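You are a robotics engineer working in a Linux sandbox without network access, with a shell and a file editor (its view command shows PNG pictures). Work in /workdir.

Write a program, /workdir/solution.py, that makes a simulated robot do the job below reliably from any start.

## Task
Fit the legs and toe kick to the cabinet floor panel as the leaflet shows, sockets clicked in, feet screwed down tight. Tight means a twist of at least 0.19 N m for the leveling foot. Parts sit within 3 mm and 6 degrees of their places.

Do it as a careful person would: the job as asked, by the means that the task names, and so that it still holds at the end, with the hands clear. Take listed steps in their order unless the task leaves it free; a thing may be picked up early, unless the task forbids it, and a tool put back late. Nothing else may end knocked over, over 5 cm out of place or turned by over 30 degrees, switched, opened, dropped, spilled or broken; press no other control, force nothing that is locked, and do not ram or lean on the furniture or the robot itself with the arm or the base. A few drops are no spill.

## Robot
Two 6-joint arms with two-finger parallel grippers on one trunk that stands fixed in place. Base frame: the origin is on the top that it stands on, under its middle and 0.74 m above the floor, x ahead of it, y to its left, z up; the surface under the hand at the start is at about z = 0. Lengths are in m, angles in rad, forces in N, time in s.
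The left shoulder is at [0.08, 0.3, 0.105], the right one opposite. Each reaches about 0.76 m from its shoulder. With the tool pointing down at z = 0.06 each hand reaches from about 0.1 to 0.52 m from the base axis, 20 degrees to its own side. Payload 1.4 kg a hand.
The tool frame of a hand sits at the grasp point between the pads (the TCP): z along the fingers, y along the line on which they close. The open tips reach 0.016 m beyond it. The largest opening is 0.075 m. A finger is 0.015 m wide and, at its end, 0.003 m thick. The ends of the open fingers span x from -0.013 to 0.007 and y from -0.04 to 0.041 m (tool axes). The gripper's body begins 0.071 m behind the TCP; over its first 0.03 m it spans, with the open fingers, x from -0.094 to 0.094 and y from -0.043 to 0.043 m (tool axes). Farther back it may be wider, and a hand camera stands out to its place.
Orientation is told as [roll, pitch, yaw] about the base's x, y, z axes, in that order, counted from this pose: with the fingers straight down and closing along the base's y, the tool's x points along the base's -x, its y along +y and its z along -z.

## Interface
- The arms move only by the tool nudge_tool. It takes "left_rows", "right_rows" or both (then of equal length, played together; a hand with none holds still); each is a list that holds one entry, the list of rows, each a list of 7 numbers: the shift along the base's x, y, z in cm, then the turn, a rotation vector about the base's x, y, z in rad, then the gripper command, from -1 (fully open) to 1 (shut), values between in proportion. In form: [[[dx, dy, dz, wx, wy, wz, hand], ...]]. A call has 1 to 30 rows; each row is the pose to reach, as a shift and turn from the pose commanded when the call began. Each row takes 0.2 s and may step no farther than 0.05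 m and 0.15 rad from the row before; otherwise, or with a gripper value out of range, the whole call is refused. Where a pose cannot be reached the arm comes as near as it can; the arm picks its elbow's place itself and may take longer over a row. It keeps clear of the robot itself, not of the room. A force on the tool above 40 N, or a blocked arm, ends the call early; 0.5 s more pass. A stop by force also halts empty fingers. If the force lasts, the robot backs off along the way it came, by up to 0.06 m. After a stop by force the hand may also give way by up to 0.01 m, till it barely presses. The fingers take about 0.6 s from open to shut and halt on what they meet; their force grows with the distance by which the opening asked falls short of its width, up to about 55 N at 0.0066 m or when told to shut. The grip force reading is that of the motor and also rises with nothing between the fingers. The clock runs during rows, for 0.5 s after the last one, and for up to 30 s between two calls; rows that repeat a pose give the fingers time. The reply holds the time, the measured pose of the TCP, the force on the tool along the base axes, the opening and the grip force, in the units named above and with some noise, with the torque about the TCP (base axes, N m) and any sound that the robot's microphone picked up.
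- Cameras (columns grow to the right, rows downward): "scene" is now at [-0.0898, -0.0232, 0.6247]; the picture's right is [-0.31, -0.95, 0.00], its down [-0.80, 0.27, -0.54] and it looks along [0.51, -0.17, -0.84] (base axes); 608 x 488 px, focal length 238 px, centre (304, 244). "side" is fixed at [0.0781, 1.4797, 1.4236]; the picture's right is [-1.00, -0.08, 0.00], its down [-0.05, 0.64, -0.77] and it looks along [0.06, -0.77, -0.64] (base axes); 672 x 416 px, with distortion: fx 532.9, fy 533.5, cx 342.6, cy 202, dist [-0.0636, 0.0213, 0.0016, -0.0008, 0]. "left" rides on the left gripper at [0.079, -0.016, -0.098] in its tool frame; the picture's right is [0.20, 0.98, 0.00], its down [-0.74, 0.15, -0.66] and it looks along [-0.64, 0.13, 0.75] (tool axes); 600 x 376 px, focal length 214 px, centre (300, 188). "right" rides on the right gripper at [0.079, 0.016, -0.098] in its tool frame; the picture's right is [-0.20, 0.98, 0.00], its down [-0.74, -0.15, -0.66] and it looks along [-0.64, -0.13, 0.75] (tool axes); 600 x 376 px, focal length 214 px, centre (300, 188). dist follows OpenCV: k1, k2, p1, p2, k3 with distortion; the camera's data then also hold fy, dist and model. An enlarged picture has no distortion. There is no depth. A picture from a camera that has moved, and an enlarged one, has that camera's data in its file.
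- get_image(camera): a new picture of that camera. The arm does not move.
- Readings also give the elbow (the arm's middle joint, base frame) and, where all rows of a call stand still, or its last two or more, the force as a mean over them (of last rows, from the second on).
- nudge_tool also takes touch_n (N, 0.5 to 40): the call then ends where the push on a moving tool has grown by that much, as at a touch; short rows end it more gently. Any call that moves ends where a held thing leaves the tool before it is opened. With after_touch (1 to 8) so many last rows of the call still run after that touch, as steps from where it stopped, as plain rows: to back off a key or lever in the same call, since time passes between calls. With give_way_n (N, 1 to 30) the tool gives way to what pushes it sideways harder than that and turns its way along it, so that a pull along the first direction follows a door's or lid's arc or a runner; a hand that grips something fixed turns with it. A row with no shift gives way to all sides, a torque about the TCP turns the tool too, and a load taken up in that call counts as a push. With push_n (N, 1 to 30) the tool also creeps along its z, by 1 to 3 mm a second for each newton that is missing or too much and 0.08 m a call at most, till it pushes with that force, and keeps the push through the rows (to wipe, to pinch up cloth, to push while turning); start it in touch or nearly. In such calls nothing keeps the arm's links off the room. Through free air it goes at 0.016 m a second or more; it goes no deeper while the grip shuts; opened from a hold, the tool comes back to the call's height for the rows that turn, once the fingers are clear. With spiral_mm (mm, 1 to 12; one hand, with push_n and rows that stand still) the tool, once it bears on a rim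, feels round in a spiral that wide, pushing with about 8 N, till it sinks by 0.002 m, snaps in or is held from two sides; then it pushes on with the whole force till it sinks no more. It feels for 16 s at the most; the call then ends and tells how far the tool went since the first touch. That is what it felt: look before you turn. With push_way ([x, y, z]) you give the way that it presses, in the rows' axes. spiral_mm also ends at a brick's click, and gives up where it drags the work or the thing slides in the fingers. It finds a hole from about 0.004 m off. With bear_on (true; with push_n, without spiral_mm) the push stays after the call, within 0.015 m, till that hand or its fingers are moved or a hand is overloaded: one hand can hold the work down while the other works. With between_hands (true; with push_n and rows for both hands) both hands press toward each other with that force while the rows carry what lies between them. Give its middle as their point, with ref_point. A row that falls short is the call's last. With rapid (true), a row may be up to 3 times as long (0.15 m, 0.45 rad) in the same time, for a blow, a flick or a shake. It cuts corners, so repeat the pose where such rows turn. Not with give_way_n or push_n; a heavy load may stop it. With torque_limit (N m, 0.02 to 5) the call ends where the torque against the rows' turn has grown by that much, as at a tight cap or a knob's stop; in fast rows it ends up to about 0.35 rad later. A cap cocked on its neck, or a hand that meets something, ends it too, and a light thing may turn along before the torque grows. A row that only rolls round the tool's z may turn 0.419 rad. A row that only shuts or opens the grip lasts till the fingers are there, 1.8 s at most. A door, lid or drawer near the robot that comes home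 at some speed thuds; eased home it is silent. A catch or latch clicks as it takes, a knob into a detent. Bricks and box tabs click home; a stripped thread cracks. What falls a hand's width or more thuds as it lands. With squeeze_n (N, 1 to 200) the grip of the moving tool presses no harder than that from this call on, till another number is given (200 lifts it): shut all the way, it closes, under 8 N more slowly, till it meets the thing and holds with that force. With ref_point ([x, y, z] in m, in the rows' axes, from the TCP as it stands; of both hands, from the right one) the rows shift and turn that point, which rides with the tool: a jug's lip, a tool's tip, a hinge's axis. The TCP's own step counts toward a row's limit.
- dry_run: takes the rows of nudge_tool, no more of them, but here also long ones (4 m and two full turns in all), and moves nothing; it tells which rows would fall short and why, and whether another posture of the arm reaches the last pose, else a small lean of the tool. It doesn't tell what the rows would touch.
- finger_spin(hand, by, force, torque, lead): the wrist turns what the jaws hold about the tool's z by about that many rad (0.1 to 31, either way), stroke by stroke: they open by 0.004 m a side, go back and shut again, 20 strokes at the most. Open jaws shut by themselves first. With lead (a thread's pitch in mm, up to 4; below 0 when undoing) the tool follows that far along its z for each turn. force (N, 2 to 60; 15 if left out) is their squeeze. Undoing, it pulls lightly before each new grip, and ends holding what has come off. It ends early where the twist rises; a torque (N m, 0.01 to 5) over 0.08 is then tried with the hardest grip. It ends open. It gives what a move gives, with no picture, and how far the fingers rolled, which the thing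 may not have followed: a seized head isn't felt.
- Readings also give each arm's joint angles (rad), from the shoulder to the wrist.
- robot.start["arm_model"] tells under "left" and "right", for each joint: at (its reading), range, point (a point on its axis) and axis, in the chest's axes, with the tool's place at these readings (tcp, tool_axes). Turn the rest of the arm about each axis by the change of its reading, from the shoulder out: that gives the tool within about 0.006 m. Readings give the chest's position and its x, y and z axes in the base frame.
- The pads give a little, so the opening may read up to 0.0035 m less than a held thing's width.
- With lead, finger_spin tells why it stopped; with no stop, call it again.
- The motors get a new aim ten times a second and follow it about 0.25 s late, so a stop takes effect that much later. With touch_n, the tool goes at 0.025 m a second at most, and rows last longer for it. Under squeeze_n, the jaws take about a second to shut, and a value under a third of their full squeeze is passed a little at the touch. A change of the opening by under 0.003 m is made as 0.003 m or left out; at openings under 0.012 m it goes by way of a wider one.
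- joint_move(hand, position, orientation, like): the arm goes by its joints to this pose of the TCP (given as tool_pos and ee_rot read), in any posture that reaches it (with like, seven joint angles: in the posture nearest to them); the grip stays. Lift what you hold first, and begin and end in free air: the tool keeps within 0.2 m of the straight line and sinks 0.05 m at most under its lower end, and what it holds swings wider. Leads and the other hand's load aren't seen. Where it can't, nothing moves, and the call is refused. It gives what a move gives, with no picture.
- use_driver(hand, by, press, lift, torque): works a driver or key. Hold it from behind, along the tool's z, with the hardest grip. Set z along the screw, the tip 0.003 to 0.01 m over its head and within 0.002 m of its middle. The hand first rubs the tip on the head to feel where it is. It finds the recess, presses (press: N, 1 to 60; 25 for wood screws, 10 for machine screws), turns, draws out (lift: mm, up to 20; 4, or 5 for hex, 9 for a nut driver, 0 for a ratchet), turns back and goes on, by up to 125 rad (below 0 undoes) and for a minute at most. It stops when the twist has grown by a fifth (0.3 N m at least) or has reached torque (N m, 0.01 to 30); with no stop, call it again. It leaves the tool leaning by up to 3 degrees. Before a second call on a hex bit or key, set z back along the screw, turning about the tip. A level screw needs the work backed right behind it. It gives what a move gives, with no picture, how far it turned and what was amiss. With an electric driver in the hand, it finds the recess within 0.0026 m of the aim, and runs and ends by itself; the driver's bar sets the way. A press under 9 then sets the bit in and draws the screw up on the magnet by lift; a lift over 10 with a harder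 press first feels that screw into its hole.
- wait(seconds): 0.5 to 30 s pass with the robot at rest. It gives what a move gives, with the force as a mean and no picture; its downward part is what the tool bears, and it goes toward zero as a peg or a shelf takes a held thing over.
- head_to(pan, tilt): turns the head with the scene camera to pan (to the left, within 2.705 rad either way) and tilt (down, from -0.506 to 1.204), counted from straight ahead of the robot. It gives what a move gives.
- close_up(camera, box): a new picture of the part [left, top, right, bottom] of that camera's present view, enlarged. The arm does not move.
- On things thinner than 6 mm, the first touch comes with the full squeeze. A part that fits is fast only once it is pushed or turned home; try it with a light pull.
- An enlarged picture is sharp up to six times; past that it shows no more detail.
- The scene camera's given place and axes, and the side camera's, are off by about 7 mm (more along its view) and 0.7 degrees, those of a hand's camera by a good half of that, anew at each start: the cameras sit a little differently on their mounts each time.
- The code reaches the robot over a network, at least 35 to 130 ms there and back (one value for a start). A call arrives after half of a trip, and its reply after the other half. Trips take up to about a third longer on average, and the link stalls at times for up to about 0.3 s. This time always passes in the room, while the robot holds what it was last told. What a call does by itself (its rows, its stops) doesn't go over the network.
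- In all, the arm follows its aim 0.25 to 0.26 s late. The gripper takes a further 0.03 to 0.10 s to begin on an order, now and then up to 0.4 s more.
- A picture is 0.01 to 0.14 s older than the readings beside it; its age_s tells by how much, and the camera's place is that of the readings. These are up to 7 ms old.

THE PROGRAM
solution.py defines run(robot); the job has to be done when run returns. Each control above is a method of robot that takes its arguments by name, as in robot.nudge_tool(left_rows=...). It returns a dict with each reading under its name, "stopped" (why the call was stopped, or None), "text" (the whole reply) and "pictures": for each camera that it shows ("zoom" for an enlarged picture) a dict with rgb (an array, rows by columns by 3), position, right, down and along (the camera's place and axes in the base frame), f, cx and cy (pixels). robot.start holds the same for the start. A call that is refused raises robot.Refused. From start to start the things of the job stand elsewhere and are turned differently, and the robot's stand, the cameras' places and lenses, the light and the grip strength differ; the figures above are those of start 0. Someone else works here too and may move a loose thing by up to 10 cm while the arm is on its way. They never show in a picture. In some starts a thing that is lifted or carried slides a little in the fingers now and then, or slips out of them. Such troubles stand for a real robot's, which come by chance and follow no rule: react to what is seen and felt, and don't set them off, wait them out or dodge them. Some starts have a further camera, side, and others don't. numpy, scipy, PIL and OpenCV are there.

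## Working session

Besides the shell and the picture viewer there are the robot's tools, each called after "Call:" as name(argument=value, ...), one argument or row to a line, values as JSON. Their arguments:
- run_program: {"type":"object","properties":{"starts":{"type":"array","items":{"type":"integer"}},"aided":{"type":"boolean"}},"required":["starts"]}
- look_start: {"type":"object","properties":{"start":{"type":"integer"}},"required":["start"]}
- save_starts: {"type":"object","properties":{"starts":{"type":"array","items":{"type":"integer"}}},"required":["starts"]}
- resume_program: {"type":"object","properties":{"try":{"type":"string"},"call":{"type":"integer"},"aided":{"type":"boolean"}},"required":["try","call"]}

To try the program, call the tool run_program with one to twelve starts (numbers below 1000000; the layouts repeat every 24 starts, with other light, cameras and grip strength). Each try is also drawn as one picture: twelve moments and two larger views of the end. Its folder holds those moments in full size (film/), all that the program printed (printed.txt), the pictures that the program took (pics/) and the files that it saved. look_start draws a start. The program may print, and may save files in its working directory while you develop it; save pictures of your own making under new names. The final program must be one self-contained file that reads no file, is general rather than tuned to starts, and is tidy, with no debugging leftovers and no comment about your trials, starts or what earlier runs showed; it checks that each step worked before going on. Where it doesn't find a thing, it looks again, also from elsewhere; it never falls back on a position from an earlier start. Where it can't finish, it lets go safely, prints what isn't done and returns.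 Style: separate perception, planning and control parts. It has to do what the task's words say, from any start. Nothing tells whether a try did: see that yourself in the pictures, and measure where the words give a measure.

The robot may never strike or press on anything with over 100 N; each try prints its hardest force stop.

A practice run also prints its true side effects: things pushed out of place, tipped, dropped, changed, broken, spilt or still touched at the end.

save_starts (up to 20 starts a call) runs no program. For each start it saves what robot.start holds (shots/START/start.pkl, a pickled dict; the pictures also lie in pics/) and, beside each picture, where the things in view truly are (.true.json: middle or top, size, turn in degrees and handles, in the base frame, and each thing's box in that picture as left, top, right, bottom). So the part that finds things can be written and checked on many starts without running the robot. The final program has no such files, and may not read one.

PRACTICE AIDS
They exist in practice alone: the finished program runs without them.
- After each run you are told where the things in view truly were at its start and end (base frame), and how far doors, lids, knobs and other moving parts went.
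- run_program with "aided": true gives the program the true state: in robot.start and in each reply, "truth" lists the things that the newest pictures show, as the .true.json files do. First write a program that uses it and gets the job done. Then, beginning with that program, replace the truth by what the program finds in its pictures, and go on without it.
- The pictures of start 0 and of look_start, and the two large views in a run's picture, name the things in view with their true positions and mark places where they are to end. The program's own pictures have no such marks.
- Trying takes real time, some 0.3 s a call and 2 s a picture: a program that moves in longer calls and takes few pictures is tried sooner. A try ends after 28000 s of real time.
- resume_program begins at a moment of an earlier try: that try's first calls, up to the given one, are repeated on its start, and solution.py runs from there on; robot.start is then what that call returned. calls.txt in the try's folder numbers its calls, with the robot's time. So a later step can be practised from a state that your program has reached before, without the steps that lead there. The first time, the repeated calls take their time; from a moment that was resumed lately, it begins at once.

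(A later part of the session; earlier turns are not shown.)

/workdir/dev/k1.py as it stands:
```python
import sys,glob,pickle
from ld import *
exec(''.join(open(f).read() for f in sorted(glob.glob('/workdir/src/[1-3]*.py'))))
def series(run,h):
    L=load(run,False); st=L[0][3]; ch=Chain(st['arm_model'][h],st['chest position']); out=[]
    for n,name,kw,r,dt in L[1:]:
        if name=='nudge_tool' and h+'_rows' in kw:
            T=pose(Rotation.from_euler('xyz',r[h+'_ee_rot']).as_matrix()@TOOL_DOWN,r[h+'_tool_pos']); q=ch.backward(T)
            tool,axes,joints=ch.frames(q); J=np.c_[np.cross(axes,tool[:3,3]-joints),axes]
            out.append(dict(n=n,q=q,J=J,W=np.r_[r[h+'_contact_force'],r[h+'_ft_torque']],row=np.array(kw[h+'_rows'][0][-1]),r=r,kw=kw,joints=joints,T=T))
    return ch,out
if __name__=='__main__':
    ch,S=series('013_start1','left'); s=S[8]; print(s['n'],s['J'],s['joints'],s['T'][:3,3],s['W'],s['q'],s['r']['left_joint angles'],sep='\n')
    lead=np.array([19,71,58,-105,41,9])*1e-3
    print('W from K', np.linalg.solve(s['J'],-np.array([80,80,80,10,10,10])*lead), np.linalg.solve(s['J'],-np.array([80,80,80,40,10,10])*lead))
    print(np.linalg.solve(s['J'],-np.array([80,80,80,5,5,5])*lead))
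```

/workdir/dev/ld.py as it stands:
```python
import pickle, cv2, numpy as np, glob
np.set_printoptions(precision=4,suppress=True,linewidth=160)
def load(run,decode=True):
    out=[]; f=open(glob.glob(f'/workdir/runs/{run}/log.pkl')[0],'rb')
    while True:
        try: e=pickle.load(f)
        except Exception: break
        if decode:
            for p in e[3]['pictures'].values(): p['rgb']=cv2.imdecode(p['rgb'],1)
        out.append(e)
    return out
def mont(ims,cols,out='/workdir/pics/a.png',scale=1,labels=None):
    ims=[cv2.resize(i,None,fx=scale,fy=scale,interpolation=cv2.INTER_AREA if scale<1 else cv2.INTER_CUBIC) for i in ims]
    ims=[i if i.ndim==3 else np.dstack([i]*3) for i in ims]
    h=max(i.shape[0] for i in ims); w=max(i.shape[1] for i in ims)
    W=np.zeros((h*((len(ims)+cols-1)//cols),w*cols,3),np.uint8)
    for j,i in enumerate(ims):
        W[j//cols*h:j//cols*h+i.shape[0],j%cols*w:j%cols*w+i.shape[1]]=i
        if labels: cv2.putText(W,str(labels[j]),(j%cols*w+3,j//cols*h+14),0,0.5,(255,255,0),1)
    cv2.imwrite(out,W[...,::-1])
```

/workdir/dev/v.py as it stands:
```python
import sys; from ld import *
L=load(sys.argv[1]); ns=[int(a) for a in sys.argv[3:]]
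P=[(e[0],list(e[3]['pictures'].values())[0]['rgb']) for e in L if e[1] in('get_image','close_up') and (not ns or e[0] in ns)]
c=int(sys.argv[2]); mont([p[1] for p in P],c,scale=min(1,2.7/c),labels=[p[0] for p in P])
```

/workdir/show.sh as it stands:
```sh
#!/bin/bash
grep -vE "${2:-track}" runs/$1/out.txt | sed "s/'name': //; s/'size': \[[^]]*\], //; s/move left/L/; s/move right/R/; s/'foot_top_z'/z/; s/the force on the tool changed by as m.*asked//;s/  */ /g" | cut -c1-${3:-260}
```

Call:
run_program(
  starts=[1],
  aided=true,
)

```text
start 1: the program crashed; ended at 363 s after 179 calls; force stops 0; side effects: base socket1 is still touched; picture: runs/023_start1/film.png
truly, at the start (base frame, m): leg post middle [0.21, -0.425, 0.057], turned -90.0 degrees; leg post middle [0.28, -0.425, 0.057], turned -90.0 degrees; leg post middle [0.35, -0.425, 0.057], turned -90.0 degrees; leg post middle [0.42, -0.425, 0.057], turned -90.0 degrees; kick board clip middle [0.399, 0.171, 0.015], turned -74.0 degrees; kick board clip middle [0.392, 0.279, 0.015], turned -89.0 degrees; toe kick board middle [0.365, 0.08, 0.042], turned 0.0 degrees; leg socket middle [0.149, 0.159, 0.019], turned -90.0 degrees; leveling foot middle [0.113, -0.508, 0.02], turned -76.0 degrees; leg socket middle [0.195, 0.249, 0.019], turned -96.0 degrees; leveling foot middle [0.109, -0.594, 0.02], turned -56.0 degrees; leg socket middle [0.285, 0.158, 0.019], turned -79.0 degrees; leveling foot middle [0.378, -0.549, 0.02], turned -77.0 degrees; leg socket middle [0.289, 0.273, 0.019], turned -31.0 degrees; leveling foot middle [0.264, -0.51, 0.02], turned -72.0 degrees; screw box middle [0.358, -0.891, 0.238], turned -86.0 degrees
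truly, at the end (base frame, m): leg post middle [0.21, -0.425, 0.057], turned -90.0 degrees; leg post middle [0.28, -0.425, 0.057], turned -90.0 degrees; leg post middle [0.35, -0.425, 0.057], turned -90.0 degrees; leg post middle [0.42, -0.425, 0.057], turned -90.0 degrees; kick board clip middle [0.399, 0.171, 0.015], turned -74.0 degrees; kick board clip middle [0.392, 0.279, 0.015], turned -89.0 degrees; toe kick board middle [0.365, 0.08, 0.042], turned 0.0 degrees; leg socket middle [0.349, -0.306, 0.027], turned 149.0 degrees; leveling foot middle [0.113, -0.508, 0.02], turned -76.0 degrees; leg socket middle [0.219, -0.304, 0.034], turned 150.0 degrees; leveling foot middle [0.109, -0.594, 0.02], turned -56.0 degrees; leg socket middle [0.223, -0.034, 0.027], turned -91.0 degrees; leveling foot middle [0.378, -0.549, 0.02], turned -77.0 degrees; leg socket middle [0.353, -0.036, 0.027], turned -91.0 degrees; leveling foot middle [0.264, -0.51, 0.02], turned -72.0 degrees; cabinet floor panel middle [0.296, -0.17, 0.009], turned -91.0 degrees
Traceback (most recent call last):
  File "solution.py", line 1853, in run
    robot=Logged(robot); job=Job(robot); job.first_survey(); job.steps=job.steps[:3]; job.assemble()
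                                                                                      ~~~~~~~~~~~~^^
  File "solution.py", line 1768, in assemble
    self.fit(seat)
    ~~~~~~~~^^^^^^
  File "solution.py", line 1752, in fit
    self.join(arm, seat, turn)
    ~~~~~~~~~^^^^^^^^^^^^^^^^^
  File "solution.py", line 1757, in join
    joint.enter()
    ~~~~~~~~~~~^^
  File "solution.py", line 1563, in enter
    raise Setback(f"the {self.part.kind.name} doesn't go in")
<run_path>.Setback: the leg socket doesn't go in
```

```bash
cd /workdir; ./show.sh 023_start1 'move|track|try|FOUND|missing' 170 | head -150
```

```text
[0 0s] mount left 0.8409319761153448
[0 0s] mount right 0.7966509941480557
[2 9s] spin kick board clip 0.246
[2 9s] spin kick board clip 0.391
[32 64s] checkpoint 32 []
[32 65s] CARRY left leg socket [0.29 0.28 0. ] [ 0.36 -0.03 0.01] True 3.0383401799365006 [ 8.72 7.32 -99.72]
[36 70s] spin leg socket 0.19
[39 74s] pick miss [ 0.83 -0.02 -0.31] [ 0.29 -0.02 3.61]
[40 75s] gripped 0.0383 0.04
[46 84s] checkpoint 46 ['arm', 'seat', 'turn']
[49 91s] landed [0. 0. 0.] [-0.65 -0.89 -1.23] [-0.34 0.94 0. ]
[50 93s] righted [ -2.49 -1.06 -1.55 -15.63 10.76 -2.21]
[51 97s] landed [-0.33 0.3 0. ] [-0.34 -0.51 -1.61] [-0.34 0.94 0. ]
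[52 99s] righted [ -2.45 -1.83 -1.81 -22.96 13.5 -1.14]
[53 102s] landed [ 0.06 -0.63 0. ] [-0.05 0.52 -1.79] [-0.34 0.94 0. ]
[54 104s] righted [ -2.2 -0.62 -1.88 -18.77 10.85 0.27]
[55 108s] landed [0.47 0.62 0. ] [-0.25 -0.11 -1.98] [-0.34 0.94 0. ]
[56 110s] righted [ -1.96 -0.75 -1.78 -20.29 9.41 -5.14]
[57 113s] landed [-0.89 -0.16 0. ] [-0.34 -0.8 -1.67] [-0.34 0.94 0. ]
[58 115s] righted [ -2.21 -1.94 -1.71 -17.79 11.33 -2.55]
[61 122s] landed [ 0.85 -0.54 0. ] [ 1.61 -0.49 -0.12] [-0.34 0.94 0. ]
[62 124s] righted [-2.14 0.98 -4.79 -9.38 22.71 -0.1 ]
[65 131s] pushed 28 [-1.09 0.74 -0.39 -2.7 2.62 -0.76] heard: snap
[68 134s] checkpoint 68 []
[68 134s] CARRY right leg socket [ 0.15 0.16 -0. ] [ 0.37 -0.3 0.01] True 4.203696040090265 [ 15.69 -15.69 89. ]
[77 145s] spin leg socket 0.158
[80 150s] pick miss [-0.07 -0.5 1.96] [-0.75 0.42 8.46]
[81 151s] gripped 0.0389 0.04
[87 161s] checkpoint 87 ['arm', 'seat', 'turn']
[90 169s] landed [0. 0. 0.] [ 1.43 0.63 -3.58] [0.49 0.87 0. ]
[91 171s] righted [ 0.83 -0.64 -5.13 -18.74 9.78 0.71]
[94 178s] pushed 28 [ 1.19 -0.99 -0.84 -4.93 -2.34 -2.53] heard: snap
[97 181s] checkpoint 97 []
[97 181s] CARRY left leg socket [0.29 0.16 0. ] [ 0.23 -0.04 0.01] True 3.3964802407352277 [-6.11 8.72 69.81]
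[102 187s] spin leg socket 0.171
[106 192s] pick miss [ 0.35 -0.83 1.66] [0.35 0.06 3.54]
[107 194s] gripped 0.0386 0.04
[113 206s] checkpoint 113 ['arm', 'seat', 'turn']
[116 216s] landed [0. 0. 0.] [-0.22 0.15 -1.89] [-0.65 0.76 -0. ]
[117 219s] righted [ 0.55 1.48 -4.72 2.68 -9.9 0.39]
[120 227s] pushed 28 [ 0.78 0.25 -0.18 -0.39 -3.38 4.12] heard: snap
[123 229s] checkpoint 123 []
[123 229s] CARRY right leg socket [0.2 0.25 0. ] [ 0.24 -0.31 0.01] True 6.367756396246022 [ 17.43 -37.39 47.9 ]
[129 238s] spin leg socket 0.14
[133 243s] pick miss [0.18 0.36 4.75] [-0.2 0.57 5.12]
[134 245s] pick miss [-0.29 0.05 3.94] [-0.4 0.6 7.87]
[135 247s] pick miss [-0.24 0.16 0.89] [-0.57 0.71 8.5 ]
[136 249s] gripped 0.0383 0.04
[143 261s] checkpoint 143 ['arm', 'seat', 'turn']
[146 271s] landed [0. 0. 0.] [ 1.71 0.59 -2.95] [0.75 0.66 0. ]
[147 274s] righted [ 0.26 -0.51 -4.2 -11.34 12.71 -3.2 ]
[148 279s] landed [-0.33 0.3 0. ] [-0.38 1.02 -3.27] [0.75 0.66 0. ]
[149 283s] righted [-1.72 0.19 -4.28 -9.99 8.88 -3.64]
[150 289s] landed [ 0.06 -0.63 0. ] [ 4.82 -1.48 0.88] [0.75 0.66 0. ]
[151 292s] righted [ 2.85 -1.56 0.08 -4.83 8.4 -5.05]
[152 298s] landed [0.47 0.62 0. ] [-2.03 1.05 -3.22] [0.75 0.66 0. ]
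[153 301s] righted [-3.4 0.11 -3.95 -7.74 7.03 0.99]
[154 307s] landed [-0.89 -0.16 0. ] [ 3.21 -0.2 0.85] [0.75 0.66 0. ]
[155 310s] righted [ 2.03 -0.56 0.05 -4.19 6.45 -3.76]
[158 321s] landed [ 0.85 -0.54 0. ] [ 4.78 -0.68 1.31] [0.75 0.66 0. ]
[159 325s] righted [ 3.02 -1.52 0.53 -9.97 6.02 -2.43]
[160 330s] landed [-0.29 1.06 0. ] [2.97 1.18 1.18] [0.75 0.66 0. ]
[161 333s] righted [ 1.82 0.88 0.15 -1.7 3.87 -5.14]
[162 339s] landed [-0.55 -1.06 0. ] [-4.07 -1.88 -0.01] [0.75 0.66 0. ]
[163 343s] righted [-5.94 -1.98 0.21 -5.06 6.67 -1.02]
[164 349s] landed [1.2 0.44 0. ] [4.77 0.38 0.85] [0.75 0.66 0. ]
[165 352s] righted [ 3.57 -0.17 0.24 -8.28 2.6 -4.85]
[166 357s] landed [-1.25 0.51 0. ] [-4.53 -0.3 -0.36] [0.75 0.66 0. ]
[167 360s] righted [-5.99 0.88 -2.4 1.42 11.2 -3.04]
[170 371s] landed [ 0.6 -1.29 0. ] [ 5.32 -0.84 1.13] [0.75 0.66 0. ]
[171 374s] righted [ 4.2 -1.19 0.23 -4.76 6.74 -3.88]
[172 379s] landed [0.45 1.42 0. ] [3.91 2.04 1.09] [0.75 0.66 0. ]
[173 383s] righted [ 2.76 2.44 0.16 -3.59 5.23 -5.04]
[174 388s] landed [-1.35 -0.78 0. ] [-4.5 -1.2 -0.27] [0.75 0.66 0. ]
[175 391s] righted [-5.97 -1.62 -0.06 -7.86 8.36 0.34]
[176 396s] landed [ 1.58 -0.35 0. ] [ 4.86 -0.31 1.43] [0.75 0.66 0. ]
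[177 400s] righted [ 3.29 -0.47 0.23 -7.3 11.94 -3.24]
[178 405s] landed [-0.97 1.38 0. ] [-4.5 1.47 -2.44] [0.75 0.66 0. ]
[179 409s] righted [-5.83 1.18 -3.43 -6.89 8.73 1.53]
```

```bash
cd /workdir && awk -F'[][ ]' '$2>=42 && $2<=67' runs/023_start1/out.txt | grep -E 'socket q|panel q|move|landed|righted' | grep -vE 'd 0\.[3-9]' | sed 's/  */ /g; s/ T \[.*\] w/ w/' | cut -c1-170; cd dev; python v.py 023_start1 2 46 48 60 64; python - <<'E'
from ld import *
print([(e[0],e[1]) for e in load('023_start1',False) if 42<e[0]<68 and e[1]!='nudge_tool'])
E
```

```text
[42 80s] move left t 90.2 tool [340.7 143. 119.9] lead [ 5 9 -14 11 3 -9] F [-3.4, 3.0, -3.6] w 0.0383 
[43 82s] move left t 91.8 tool [364.4 35.8 172.4] lead [ 2 11 -14 12 -10 -8] F [1.9, -2.0, 1.7] w 0.0383 
[44 83s] move left t 92.9 tool [360.8 -27.4 92.1] lead [ 5 14 -14 -11 15 -9] F [-4.1, 7.0, -1.8] w 0.0383 
[45 83s] track floor panel q 0.92 n 260 s 2.3 d 0.29 [ 309 -168 1] True err [9. 1.7 0.8] yaw 0.9 tilt 0/0.2
[45 83s] track leg socket q 0.79 n 108 s 1.2 d 0.16 [360 -30 55] True err [6.3 1.2 0.1] yaw 1.2 tilt 1/0.9
[45 83s] track leg socket q 0.76 n 84 s 7.6 d 0.28 [288 159 0] True err [3.2 0.9 0.4] yaw -10.9 tilt 0/0.1
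[46 84s] track leg socket q 0.76 n 110 s 1.0 d 0.16 [361 -30 55] True err [ 6.7 1.1 -0.1] yaw 1.1 tilt 1/0.9
[47 87s] move left t 96.6 tool [361.6 -29.1 56.2] lead [ 0 -6 9 -16 0 1] F [0.6, -1.5, 0.9] w 0.0383 
[48 88s] track leg socket q 0.74 n 111 s 0.8 d 0.16 [362 -33 20] True err [8. 1.6 0.4] yaw 0.8 tilt 4/4.3
[49 91s] move left t 100.2 tool [362.2 -31.6 53.6] lead [ -1 7 8 -15 2 0] F [-0.3, -0.5, 3.0] w 0.0383 
[49 91s] landed [0. 0. 0.] [-0.65 -0.89 -1.23] [-0.34 0.94 0. ]
[50 93s] move left t 102.4 tool [361.5 -33.5 53.4] lead [ 4 34 -4 22 -10 6] F [-2.4, 5.1, 2.2] w 0.0383 
[50 93s] righted [ -2.49 -1.06 -1.55 -15.63 10.76 -2.21]
[51 97s] move left t 105.8 tool [362.7 -31.4 53.2] lead [ 0 -2 22 -27 3 2] F [1.3, -4.0, 4.3] w 0.0383 
[51 97s] landed [-0.33 0.3 0. ] [-0.34 -0.51 -1.61] [-0.34 0.94 0. ]
[52 99s] move left t 108.0 tool [361.7 -34.1 53.1] lead [ 5 36 -5 26 -4 5] F [-3.3, 5.1, 2.2] w 0.0383 
[52 99s] righted [ -2.45 -1.83 -1.81 -22.96 13.5 -1.14]
[53 102s] move left t 111.3 tool [362.8 -30.4 53.1] lead [ 0 3 12 -22 -1 -1] F [3.7, -6.0, 4.4] w 0.0383 
[53 102s] landed [ 0.06 -0.63 0. ] [-0.05 0.52 -1.79] [-0.34 0.94 0. ]
[54 104s] move left t 113.5 tool [361.8 -33. 53.1] lead [ 3 33 -2 22 -8 2] F [-3.1, 4.7, 2.1] w 0.0383 
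[54 104s] righted [ -2.2 -0.62 -1.88 -18.77 10.85 0.27]
[55 108s] move left t 117.0 tool [362.8 -31. 52.9] lead [ -1 -1 19 -26 4 1] F [-1.4, 0.5, 2.8] w 0.0383 
[55 108s] landed [0.47 0.62 0. ] [-0.25 -0.11 -1.98] [-0.34 0.94 0. ]
[56 110s] move left t 119.2 tool [362. -33.1 53.2] lead [ 5 38 -9 28 -8 9] F [-3.7, 6.0, 2.4] w 0.0383 
[56 110s] righted [ -1.96 -0.75 -1.78 -20.29 9.41 -5.14]
[57 113s] move left t 122.5 tool [362.5 -31.5 53.2] lead [ 0 3 13 -16 2 -1] F [0.7, -1.7, 2.1] w 0.0383 
[57 113s] landed [-0.89 -0.16 0. ] [-0.34 -0.8 -1.67] [-0.34 0.94 0. ]
[58 115s] move left t 124.7 tool [361.8 -34.4 53.2] lead [ 4 33 -1 21 -8 6] F [-2.1, 4.3, 1.3] w 0.0383 
[58 115s] righted [ -2.21 -1.94 -1.71 -17.79 11.33 -2.55]
[59 118s] move left t 127.9 tool [361.8 -30.2 57.4] lead [ -1 -7 9 -15 4 -5] F [2.3, -3.5, 1.5] w 0.0383 
[60 119s] track leg socket q 0.77 n 110 s 0.6 d 0.16 [362 -34 21] True err [7.9 2.7 0.3] yaw 1.3 tilt 4/4.5
[61 122s] move left t 131.5 tool [364.5 -31.3 54.8] lead [ 1 5 10 -16 3 0] F [1.0, -1.4, 1.3] w 0.0383 
[61 122s] landed [ 0.85 -0.54 0. ] [ 1.61 -0.49 -0.12] [-0.34 0.94 0. ]
[62 124s] move left t 133.7 tool [362.3 -31.8 50.2] lead [ 5 28 -10 21 -4 5] F [-1.8, 5.1, 1.1] w 0.0383 
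[62 124s] righted [-2.14 0.98 -4.79 -9.38 22.71 -0.1 ]
[63 126s] move left t 135.4 tool [361.5 -32.7 49.2] lead [ 2 22 30 -9 -22 5] F [3.7, -4.9, 6.9] w 0.0383 
[64 129s] move left t 137.6 tool [357.1 -30.1 36.7] lead [ 1 136 87 55 -178 9] F [-0.8, 0.7, 24.1] w 0.0383 heard: snap
[65 131s] move left t 139.0 tool [362.6 -32.3 44.6] lead [ 3 -2 3 1 4 4] F [3.1, -3.9, 1.5] w 0.0383 
[66 132s] move left t 141.0 tool [362.9 -31.9 44.4] lead [ 5 -2 1 2 4 5] F [-0.7, -0.7, 0.6] w 0.0644 
[67 133s] move left t 142.3 tool [362.8 -31.3 80.9] lead [ 1 -17 -16 16 2 0] F [0.4, -0.1, -2.3] w 0.0644 
[(45, 'get_image'), (46, 'close_up'), (48, 'close_up'), (60, 'close_up')]
```

View /workdir/pics/a.png

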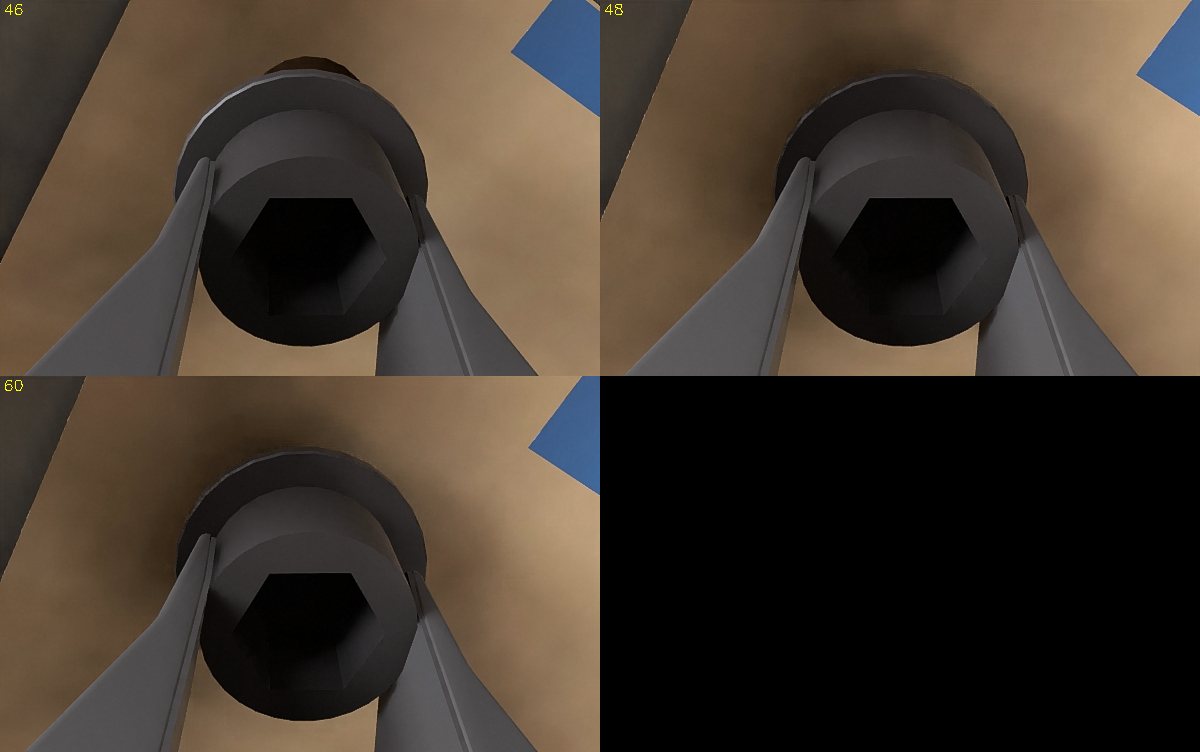

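```bash
cd /workdir && awk -F'[][ ]' '$2>=130 && $2<=172' runs/023_start1/out.txt | grep -E 'panel q|move|landed' | sed 's/  */ /g; s/ T \[.*\] w.*//' | cut -c1-170; cd dev; python - <<'E'
from k1 import *
ch,S=series('023_start1','right')
for s in S:
    if s['n'] in (146,150,152): print(s['q'],ch.limits.T,s['J'].T[:3],sep='\n')
E
```

```text
[130 239s] move right t 246.3 tool [193.2 242.5 68.8] lead [ -4 -17 1 -7 -7 -4] F [1.5, 13.6, 1.5]
[131 240s] move right t 249.2 tool [193.6 243.5 50.4] lead [ 0 -7 16 -16 4 0] F [0.3, 5.4, 0.8]
[133 243s] move right t 252.5 tool [194.8 244.2 38.5] lead [-2 9 7 -8 -3 0] F [1.7, 7.2, 1.9]
[134 245s] move right t 255.8 tool [194.4 243.9 37.7] lead [ -1 11 15 -20 0 -1] F [1.2, 5.5, 2.2]
[135 247s] move right t 258.9 tool [194.4 244. 34.6] lead [ -2 13 8 -12 -5 -2] F [-0.1, 1.3, 1.4]
[136 249s] move right t 260.6 tool [194.3 244.1 34.2] lead [-3 14 4 -6 -5 -2] F [-0.1, 1.5, 2.6]
[137 251s] move right t 262.0 tool [195.1 241.1 64.8] lead [ 2 -19 -24 15 2 2] F [-2.1, -5.5, -3.8]
[138 253s] move right t 264.1 tool [303.9 90. 150.8] lead [ -5 -12 -2 16 5 6] F [3.2, 8.2, 2.3]
[139 255s] move right t 265.4 tool [316.2 -18.7 141.1] lead [ -3 -20 11 10 8 7] F [4.2, 7.7, 2.5]
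[140 257s] move right t 267.0 tool [ 273.3 -185.8 121.1] lead [ -6 -10 8 10 7 7] F [3.8, 4.4, 2.6]
[141 259s] move right t 268.8 tool [ 232.1 -299. 87.2] lead [-9 -8 6 -7 5 -2] F [0.6, 5.5, 3.2]
[142 259s] track floor panel q 0.78 n 179 s 11.2 d 0.19 [ 310 -171 1] True err [9.9 0. 1.3] yaw 0.8 tilt 0/0.4
[143 261s] track floor panel q 0.80 n 86 s 6.5 d 0.19 [ 309 -169 0] True err [9.4 2.1 0.2] yaw 0.8 tilt 0/0.1
[144 265s] move right t 272.5 tool [ 233.8 -299.4 52. ] lead [ -3 10 7 -14 4 4] F [-1.4, 0.1, 2.2]
[146 271s] move right t 276.1 tool [ 235.9 -298.7 49.5] lead [ -4 11 21 -26 1 4] F [-0.7, -0.2, 7.2]
[146 271s] landed [0. 0. 0.] [ 1.71 0.59 -2.95] [0.75 0.66 0. ]
[147 274s] move right t 278.2 tool [ 233.3 -300.8 48.4] lead [ -4 -11 17 -2 -36 -5] F [1.9, 3.8, 2.3]
[148 279s] move right t 281.6 tool [ 234. -298.4 49.2] lead [ -2 7 24 -34 5 -6] F [-0.8, 0.4, 7.2]
[148 279s] landed [-0.33 0.3 0. ] [-0.38 1.02 -3.27] [0.75 0.66 0. ]
[149 283s] move right t 283.8 tool [ 231.2 -300.2 48.3] lead [ -6 -7 15 -2 -37 -8] F [1.3, 3.9, 3.8]
[150 289s] move right t 287.1 tool [ 238.5 -300.6 53.2] lead [ -1 14 31 -28 -11 0] F [-0.2, 2.7, 11.5]
[150 289s] landed [ 0.06 -0.63 0. ] [ 4.82 -1.48 0.88] [0.75 0.66 0. ]
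[151 292s] move right t 289.3 tool [ 235.8 -302.1 52.7] lead [ -7 -3 16 -5 -33 -12] F [0.4, 3.0, 3.9]
[152 298s] move right t 292.7 tool [ 232.4 -298.3 49.2] lead [ -3 12 22 -36 6 0] F [-1.6, 1.6, 7.1]
[152 298s] landed [0.47 0.62 0. ] [-2.03 1.05 -3.22] [0.75 0.66 0. ]
[153 301s] move right t 294.9 tool [ 229.4 -300.4 48.6] lead [ -3 1 12 0 -34 1] F [1.2, 2.4, 2.8]
[154 307s] move right t 298.2 tool [ 236.8 -299.4 53.2] lead [ -3 17 30 -28 -10 -3] F [-1.0, 2.6, 11.4]
[154 307s] landed [-0.89 -0.16 0. ] [ 3.21 -0.2 0.85] [0.75 0.66 0. ]
[155 310s] move right t 300.4 tool [ 234.9 -301.1 52.6] lead [ -3 -1 15 0 -32 -5] F [1.3, 3.4, 3.0]
[156 315s] move right t 303.6 tool [ 232. -299.1 54.8] lead [ -4 6 7 -14 4 -5] F [-0.6, 0.4, 1.4]
[158 321s] move right t 307.2 tool [ 238.5 -299.9 53.6] lead [ -2 14 27 -24 -8 0] F [-2.0, 0.2, 8.1]
[158 321s] landed [ 0.85 -0.54 0. ] [ 4.78 -0.68 1.31] [0.75 0.66 0. ]
[159 325s] move right t 309.4 tool [ 235.8 -301.9 53. ] lead [ -8 -1 13 -3 -39 -9] F [1.5, 2.6, 2.9]
[160 330s] move right t 312.8 tool [ 236.7 -298. 53.5] lead [ -5 7 29 -26 -12 -9] F [-1.0, 4.5, 10.0]
[160 330s] landed [-0.29 1.06 0. ] [2.97 1.18 1.18] [0.75 0.66 0. ]
[161 333s] move right t 314.9 tool [ 234.6 -299.8 52.6] lead [ -2 2 12 1 -31 -6] F [0.7, 3.2, 3.6]
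[162 339s] move right t 318.3 tool [ 230.4 -301. 52.3] lead [ -5 9 28 -47 -1 -10] F [-1.2, 2.4, 6.1]
[162 339s] landed [-0.55 -1.06 0. ] [-4.07 -1.88 -0.01] [0.75 0.66 0. ]
[163 343s] move right t 320.5 tool [ 226.9 -302.5 52.7] lead [ -7 2 17 -8 -33 -7] F [1.8, 1.1, 3.7]
[164 349s] move right t 323.9 tool [ 238.4 -299. 53.2] lead [ 1 16 23 -18 -7 0] F [-1.5, 1.3, 8.5]
[164 349s] landed [1.2 0.44 0. ] [4.77 0.38 0.85] [0.75 0.66 0. ]
[165 352s] move right t 326.1 tool [ 236.3 -300.6 52.7] lead [ -9 -1 13 -2 -39 -12] F [1.1, 2.1, 3.4]
[166 357s] move right t 329.4 tool [ 229.9 -299.5 52. ] lead [ -3 14 24 -41 0 1] F [-0.7, 2.9, 8.2]
[166 357s] landed [-1.25 0.51 0. ] [-4.53 -0.3 -0.36] [0.75 0.66 0. ]
[167 360s] move right t 331.6 tool [ 227. -299.9 50.1] lead [ -4 -7 14 1 -25 -8] F [1.6, 3.2, 2.6]
[168 365s] move right t 334.8 tool [ 233. -299.2 56.5] lead [ -3 8 4 -11 1 -4] F [-0.6, 1.5, 1.2]
[170 371s] move right t 338.5 tool [ 238.9 -300.1 53.3] lead [ -2 12 24 -18 -9 -1] F [-2.2, 2.4, 10.0]
[170 371s] landed [ 0.6 -1.29 0. ] [ 5.32 -0.84 1.13] [0.75 0.66 0. ]
[171 374s] move right t 340.6 tool [ 237. -301.7 52.6] lead [ -4 -2 15 1 -33 -6] F [0.5, 2.1, 5.5]
[172 379s] move right t 344.0 tool [ 237.6 -297.2 53.3] lead [ -2 5 28 -22 -9 -9] F [-1.9, 0.6, 8.3]
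[172 379s] landed [0.45 1.42 0. ] [3.91 2.04 1.09] [0.75 0.66 0. ]
[ 0.4398 -0.4466  2.5258  1.0036  2.2555  1.1669]
[[-2.5831 -1.5359  0.0349 -1.5359  0.0349 -2.0595]
 [ 3.0194  2.0595  3.0543  1.5359  3.1067  2.0595]]
[[ 0.0049 -0.0522 -0.2677 -0.2072  0.0618  0.0314]
 [ 0.1629 -0.0246 -0.126  -0.0975 -0.1415  0.0296]
 [-0.     -0.1253 -0.2393  0.0039  0.0736 -0.0086]]
[ 0.4324 -0.4539  2.52    1.0023  2.2656  1.1648]
[[-2.5831 -1.5359  0.0349 -1.5359  0.0349 -2.0595]
 [ 3.0194  2.0595  3.0543  1.5359  3.1067  2.0595]]
[[ 0.0066 -0.0496 -0.2651 -0.2073  0.0593  0.0317]
 [ 0.1656 -0.0229 -0.1223 -0.0957 -0.1418  0.0294]
 [-0.     -0.1276 -0.2434  0.0007  0.0752 -0.0082]]
[ 0.445  -0.4497  2.527   1.0192  2.249   1.1789]
[[-2.5831 -1.5359  0.0349 -1.5359  0.0349 -2.0595]
 [ 3.0194  2.0595  3.0543  1.5359  3.1067  2.0595]]
[[ 0.0044 -0.0525 -0.2671 -0.2072  0.0638  0.0314]
 [ 0.1595 -0.025  -0.1274 -0.0988 -0.1413  0.0295]
 [-0.     -0.1221 -0.2368  0.0065  0.0725 -0.0087]]
```

```bash
cd /workdir; ls; wc -l src/*.py; cat build.sh; ls runs | tail -5
```

```text
build.sh
dev
mont.py
pics
runs
shots
show.sh
solution.py
src
start0
tab.py
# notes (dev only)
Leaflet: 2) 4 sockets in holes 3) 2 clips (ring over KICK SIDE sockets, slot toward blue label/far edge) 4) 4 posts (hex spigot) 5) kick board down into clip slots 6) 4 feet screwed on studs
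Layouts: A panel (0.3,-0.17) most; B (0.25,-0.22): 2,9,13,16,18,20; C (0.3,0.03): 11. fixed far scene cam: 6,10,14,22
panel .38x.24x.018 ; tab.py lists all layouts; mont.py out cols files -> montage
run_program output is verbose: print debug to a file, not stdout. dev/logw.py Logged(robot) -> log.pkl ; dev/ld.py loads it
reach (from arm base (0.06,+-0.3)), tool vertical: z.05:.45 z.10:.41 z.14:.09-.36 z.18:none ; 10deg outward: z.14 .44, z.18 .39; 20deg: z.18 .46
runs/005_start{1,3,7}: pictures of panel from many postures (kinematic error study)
panel frame (x toward kick side): holes x=-0.075,+0.055 y=+-0.135 r=.0173 ; blue label x .099-.119 y +-.1
kin error model that fits to .4mm/.1deg: base pose 6 (sd 8mm,1deg) + joint offsets (wrist ~2.5deg, others .7deg) + cam mount (4mm,.4deg) + small sag (dev/g3.py)
TCP is 0.044 off the roll joint axis (tool +x); body x in [-.094,0], camera on +x side. Plan: joint EKF (arm calib + part poses) w/ edge fitting, hand cams only; analytic IK + grasp search + regrasp for handover
  218 src/10_geometry.py
  149 src/20_parts.py
   79 src/30_kinematics.py
  256 src/40_vision.py
  177 src/50_filter.py
  248 src/55_scene.py
  139 src/60_planning.py
  125 src/65_grips.py
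  114 src/70_control.py
   72 src/75_joints.py
  209 src/80_job.py
 1786 total
#!/bin/bash
# ./build.sh [final]
cd /workdir
if [ "$1" = final ]; then cat src/*.py | grep -v '#DEV' > solution.py; else cat src/*.py dev/hooks.py $1 > solution.py; fi
python -c "import ast;ast.parse(open('solution.py').read())" && wc -l solution.py
019_start1
020_start1
021_start1
022_start1
023_start1
```

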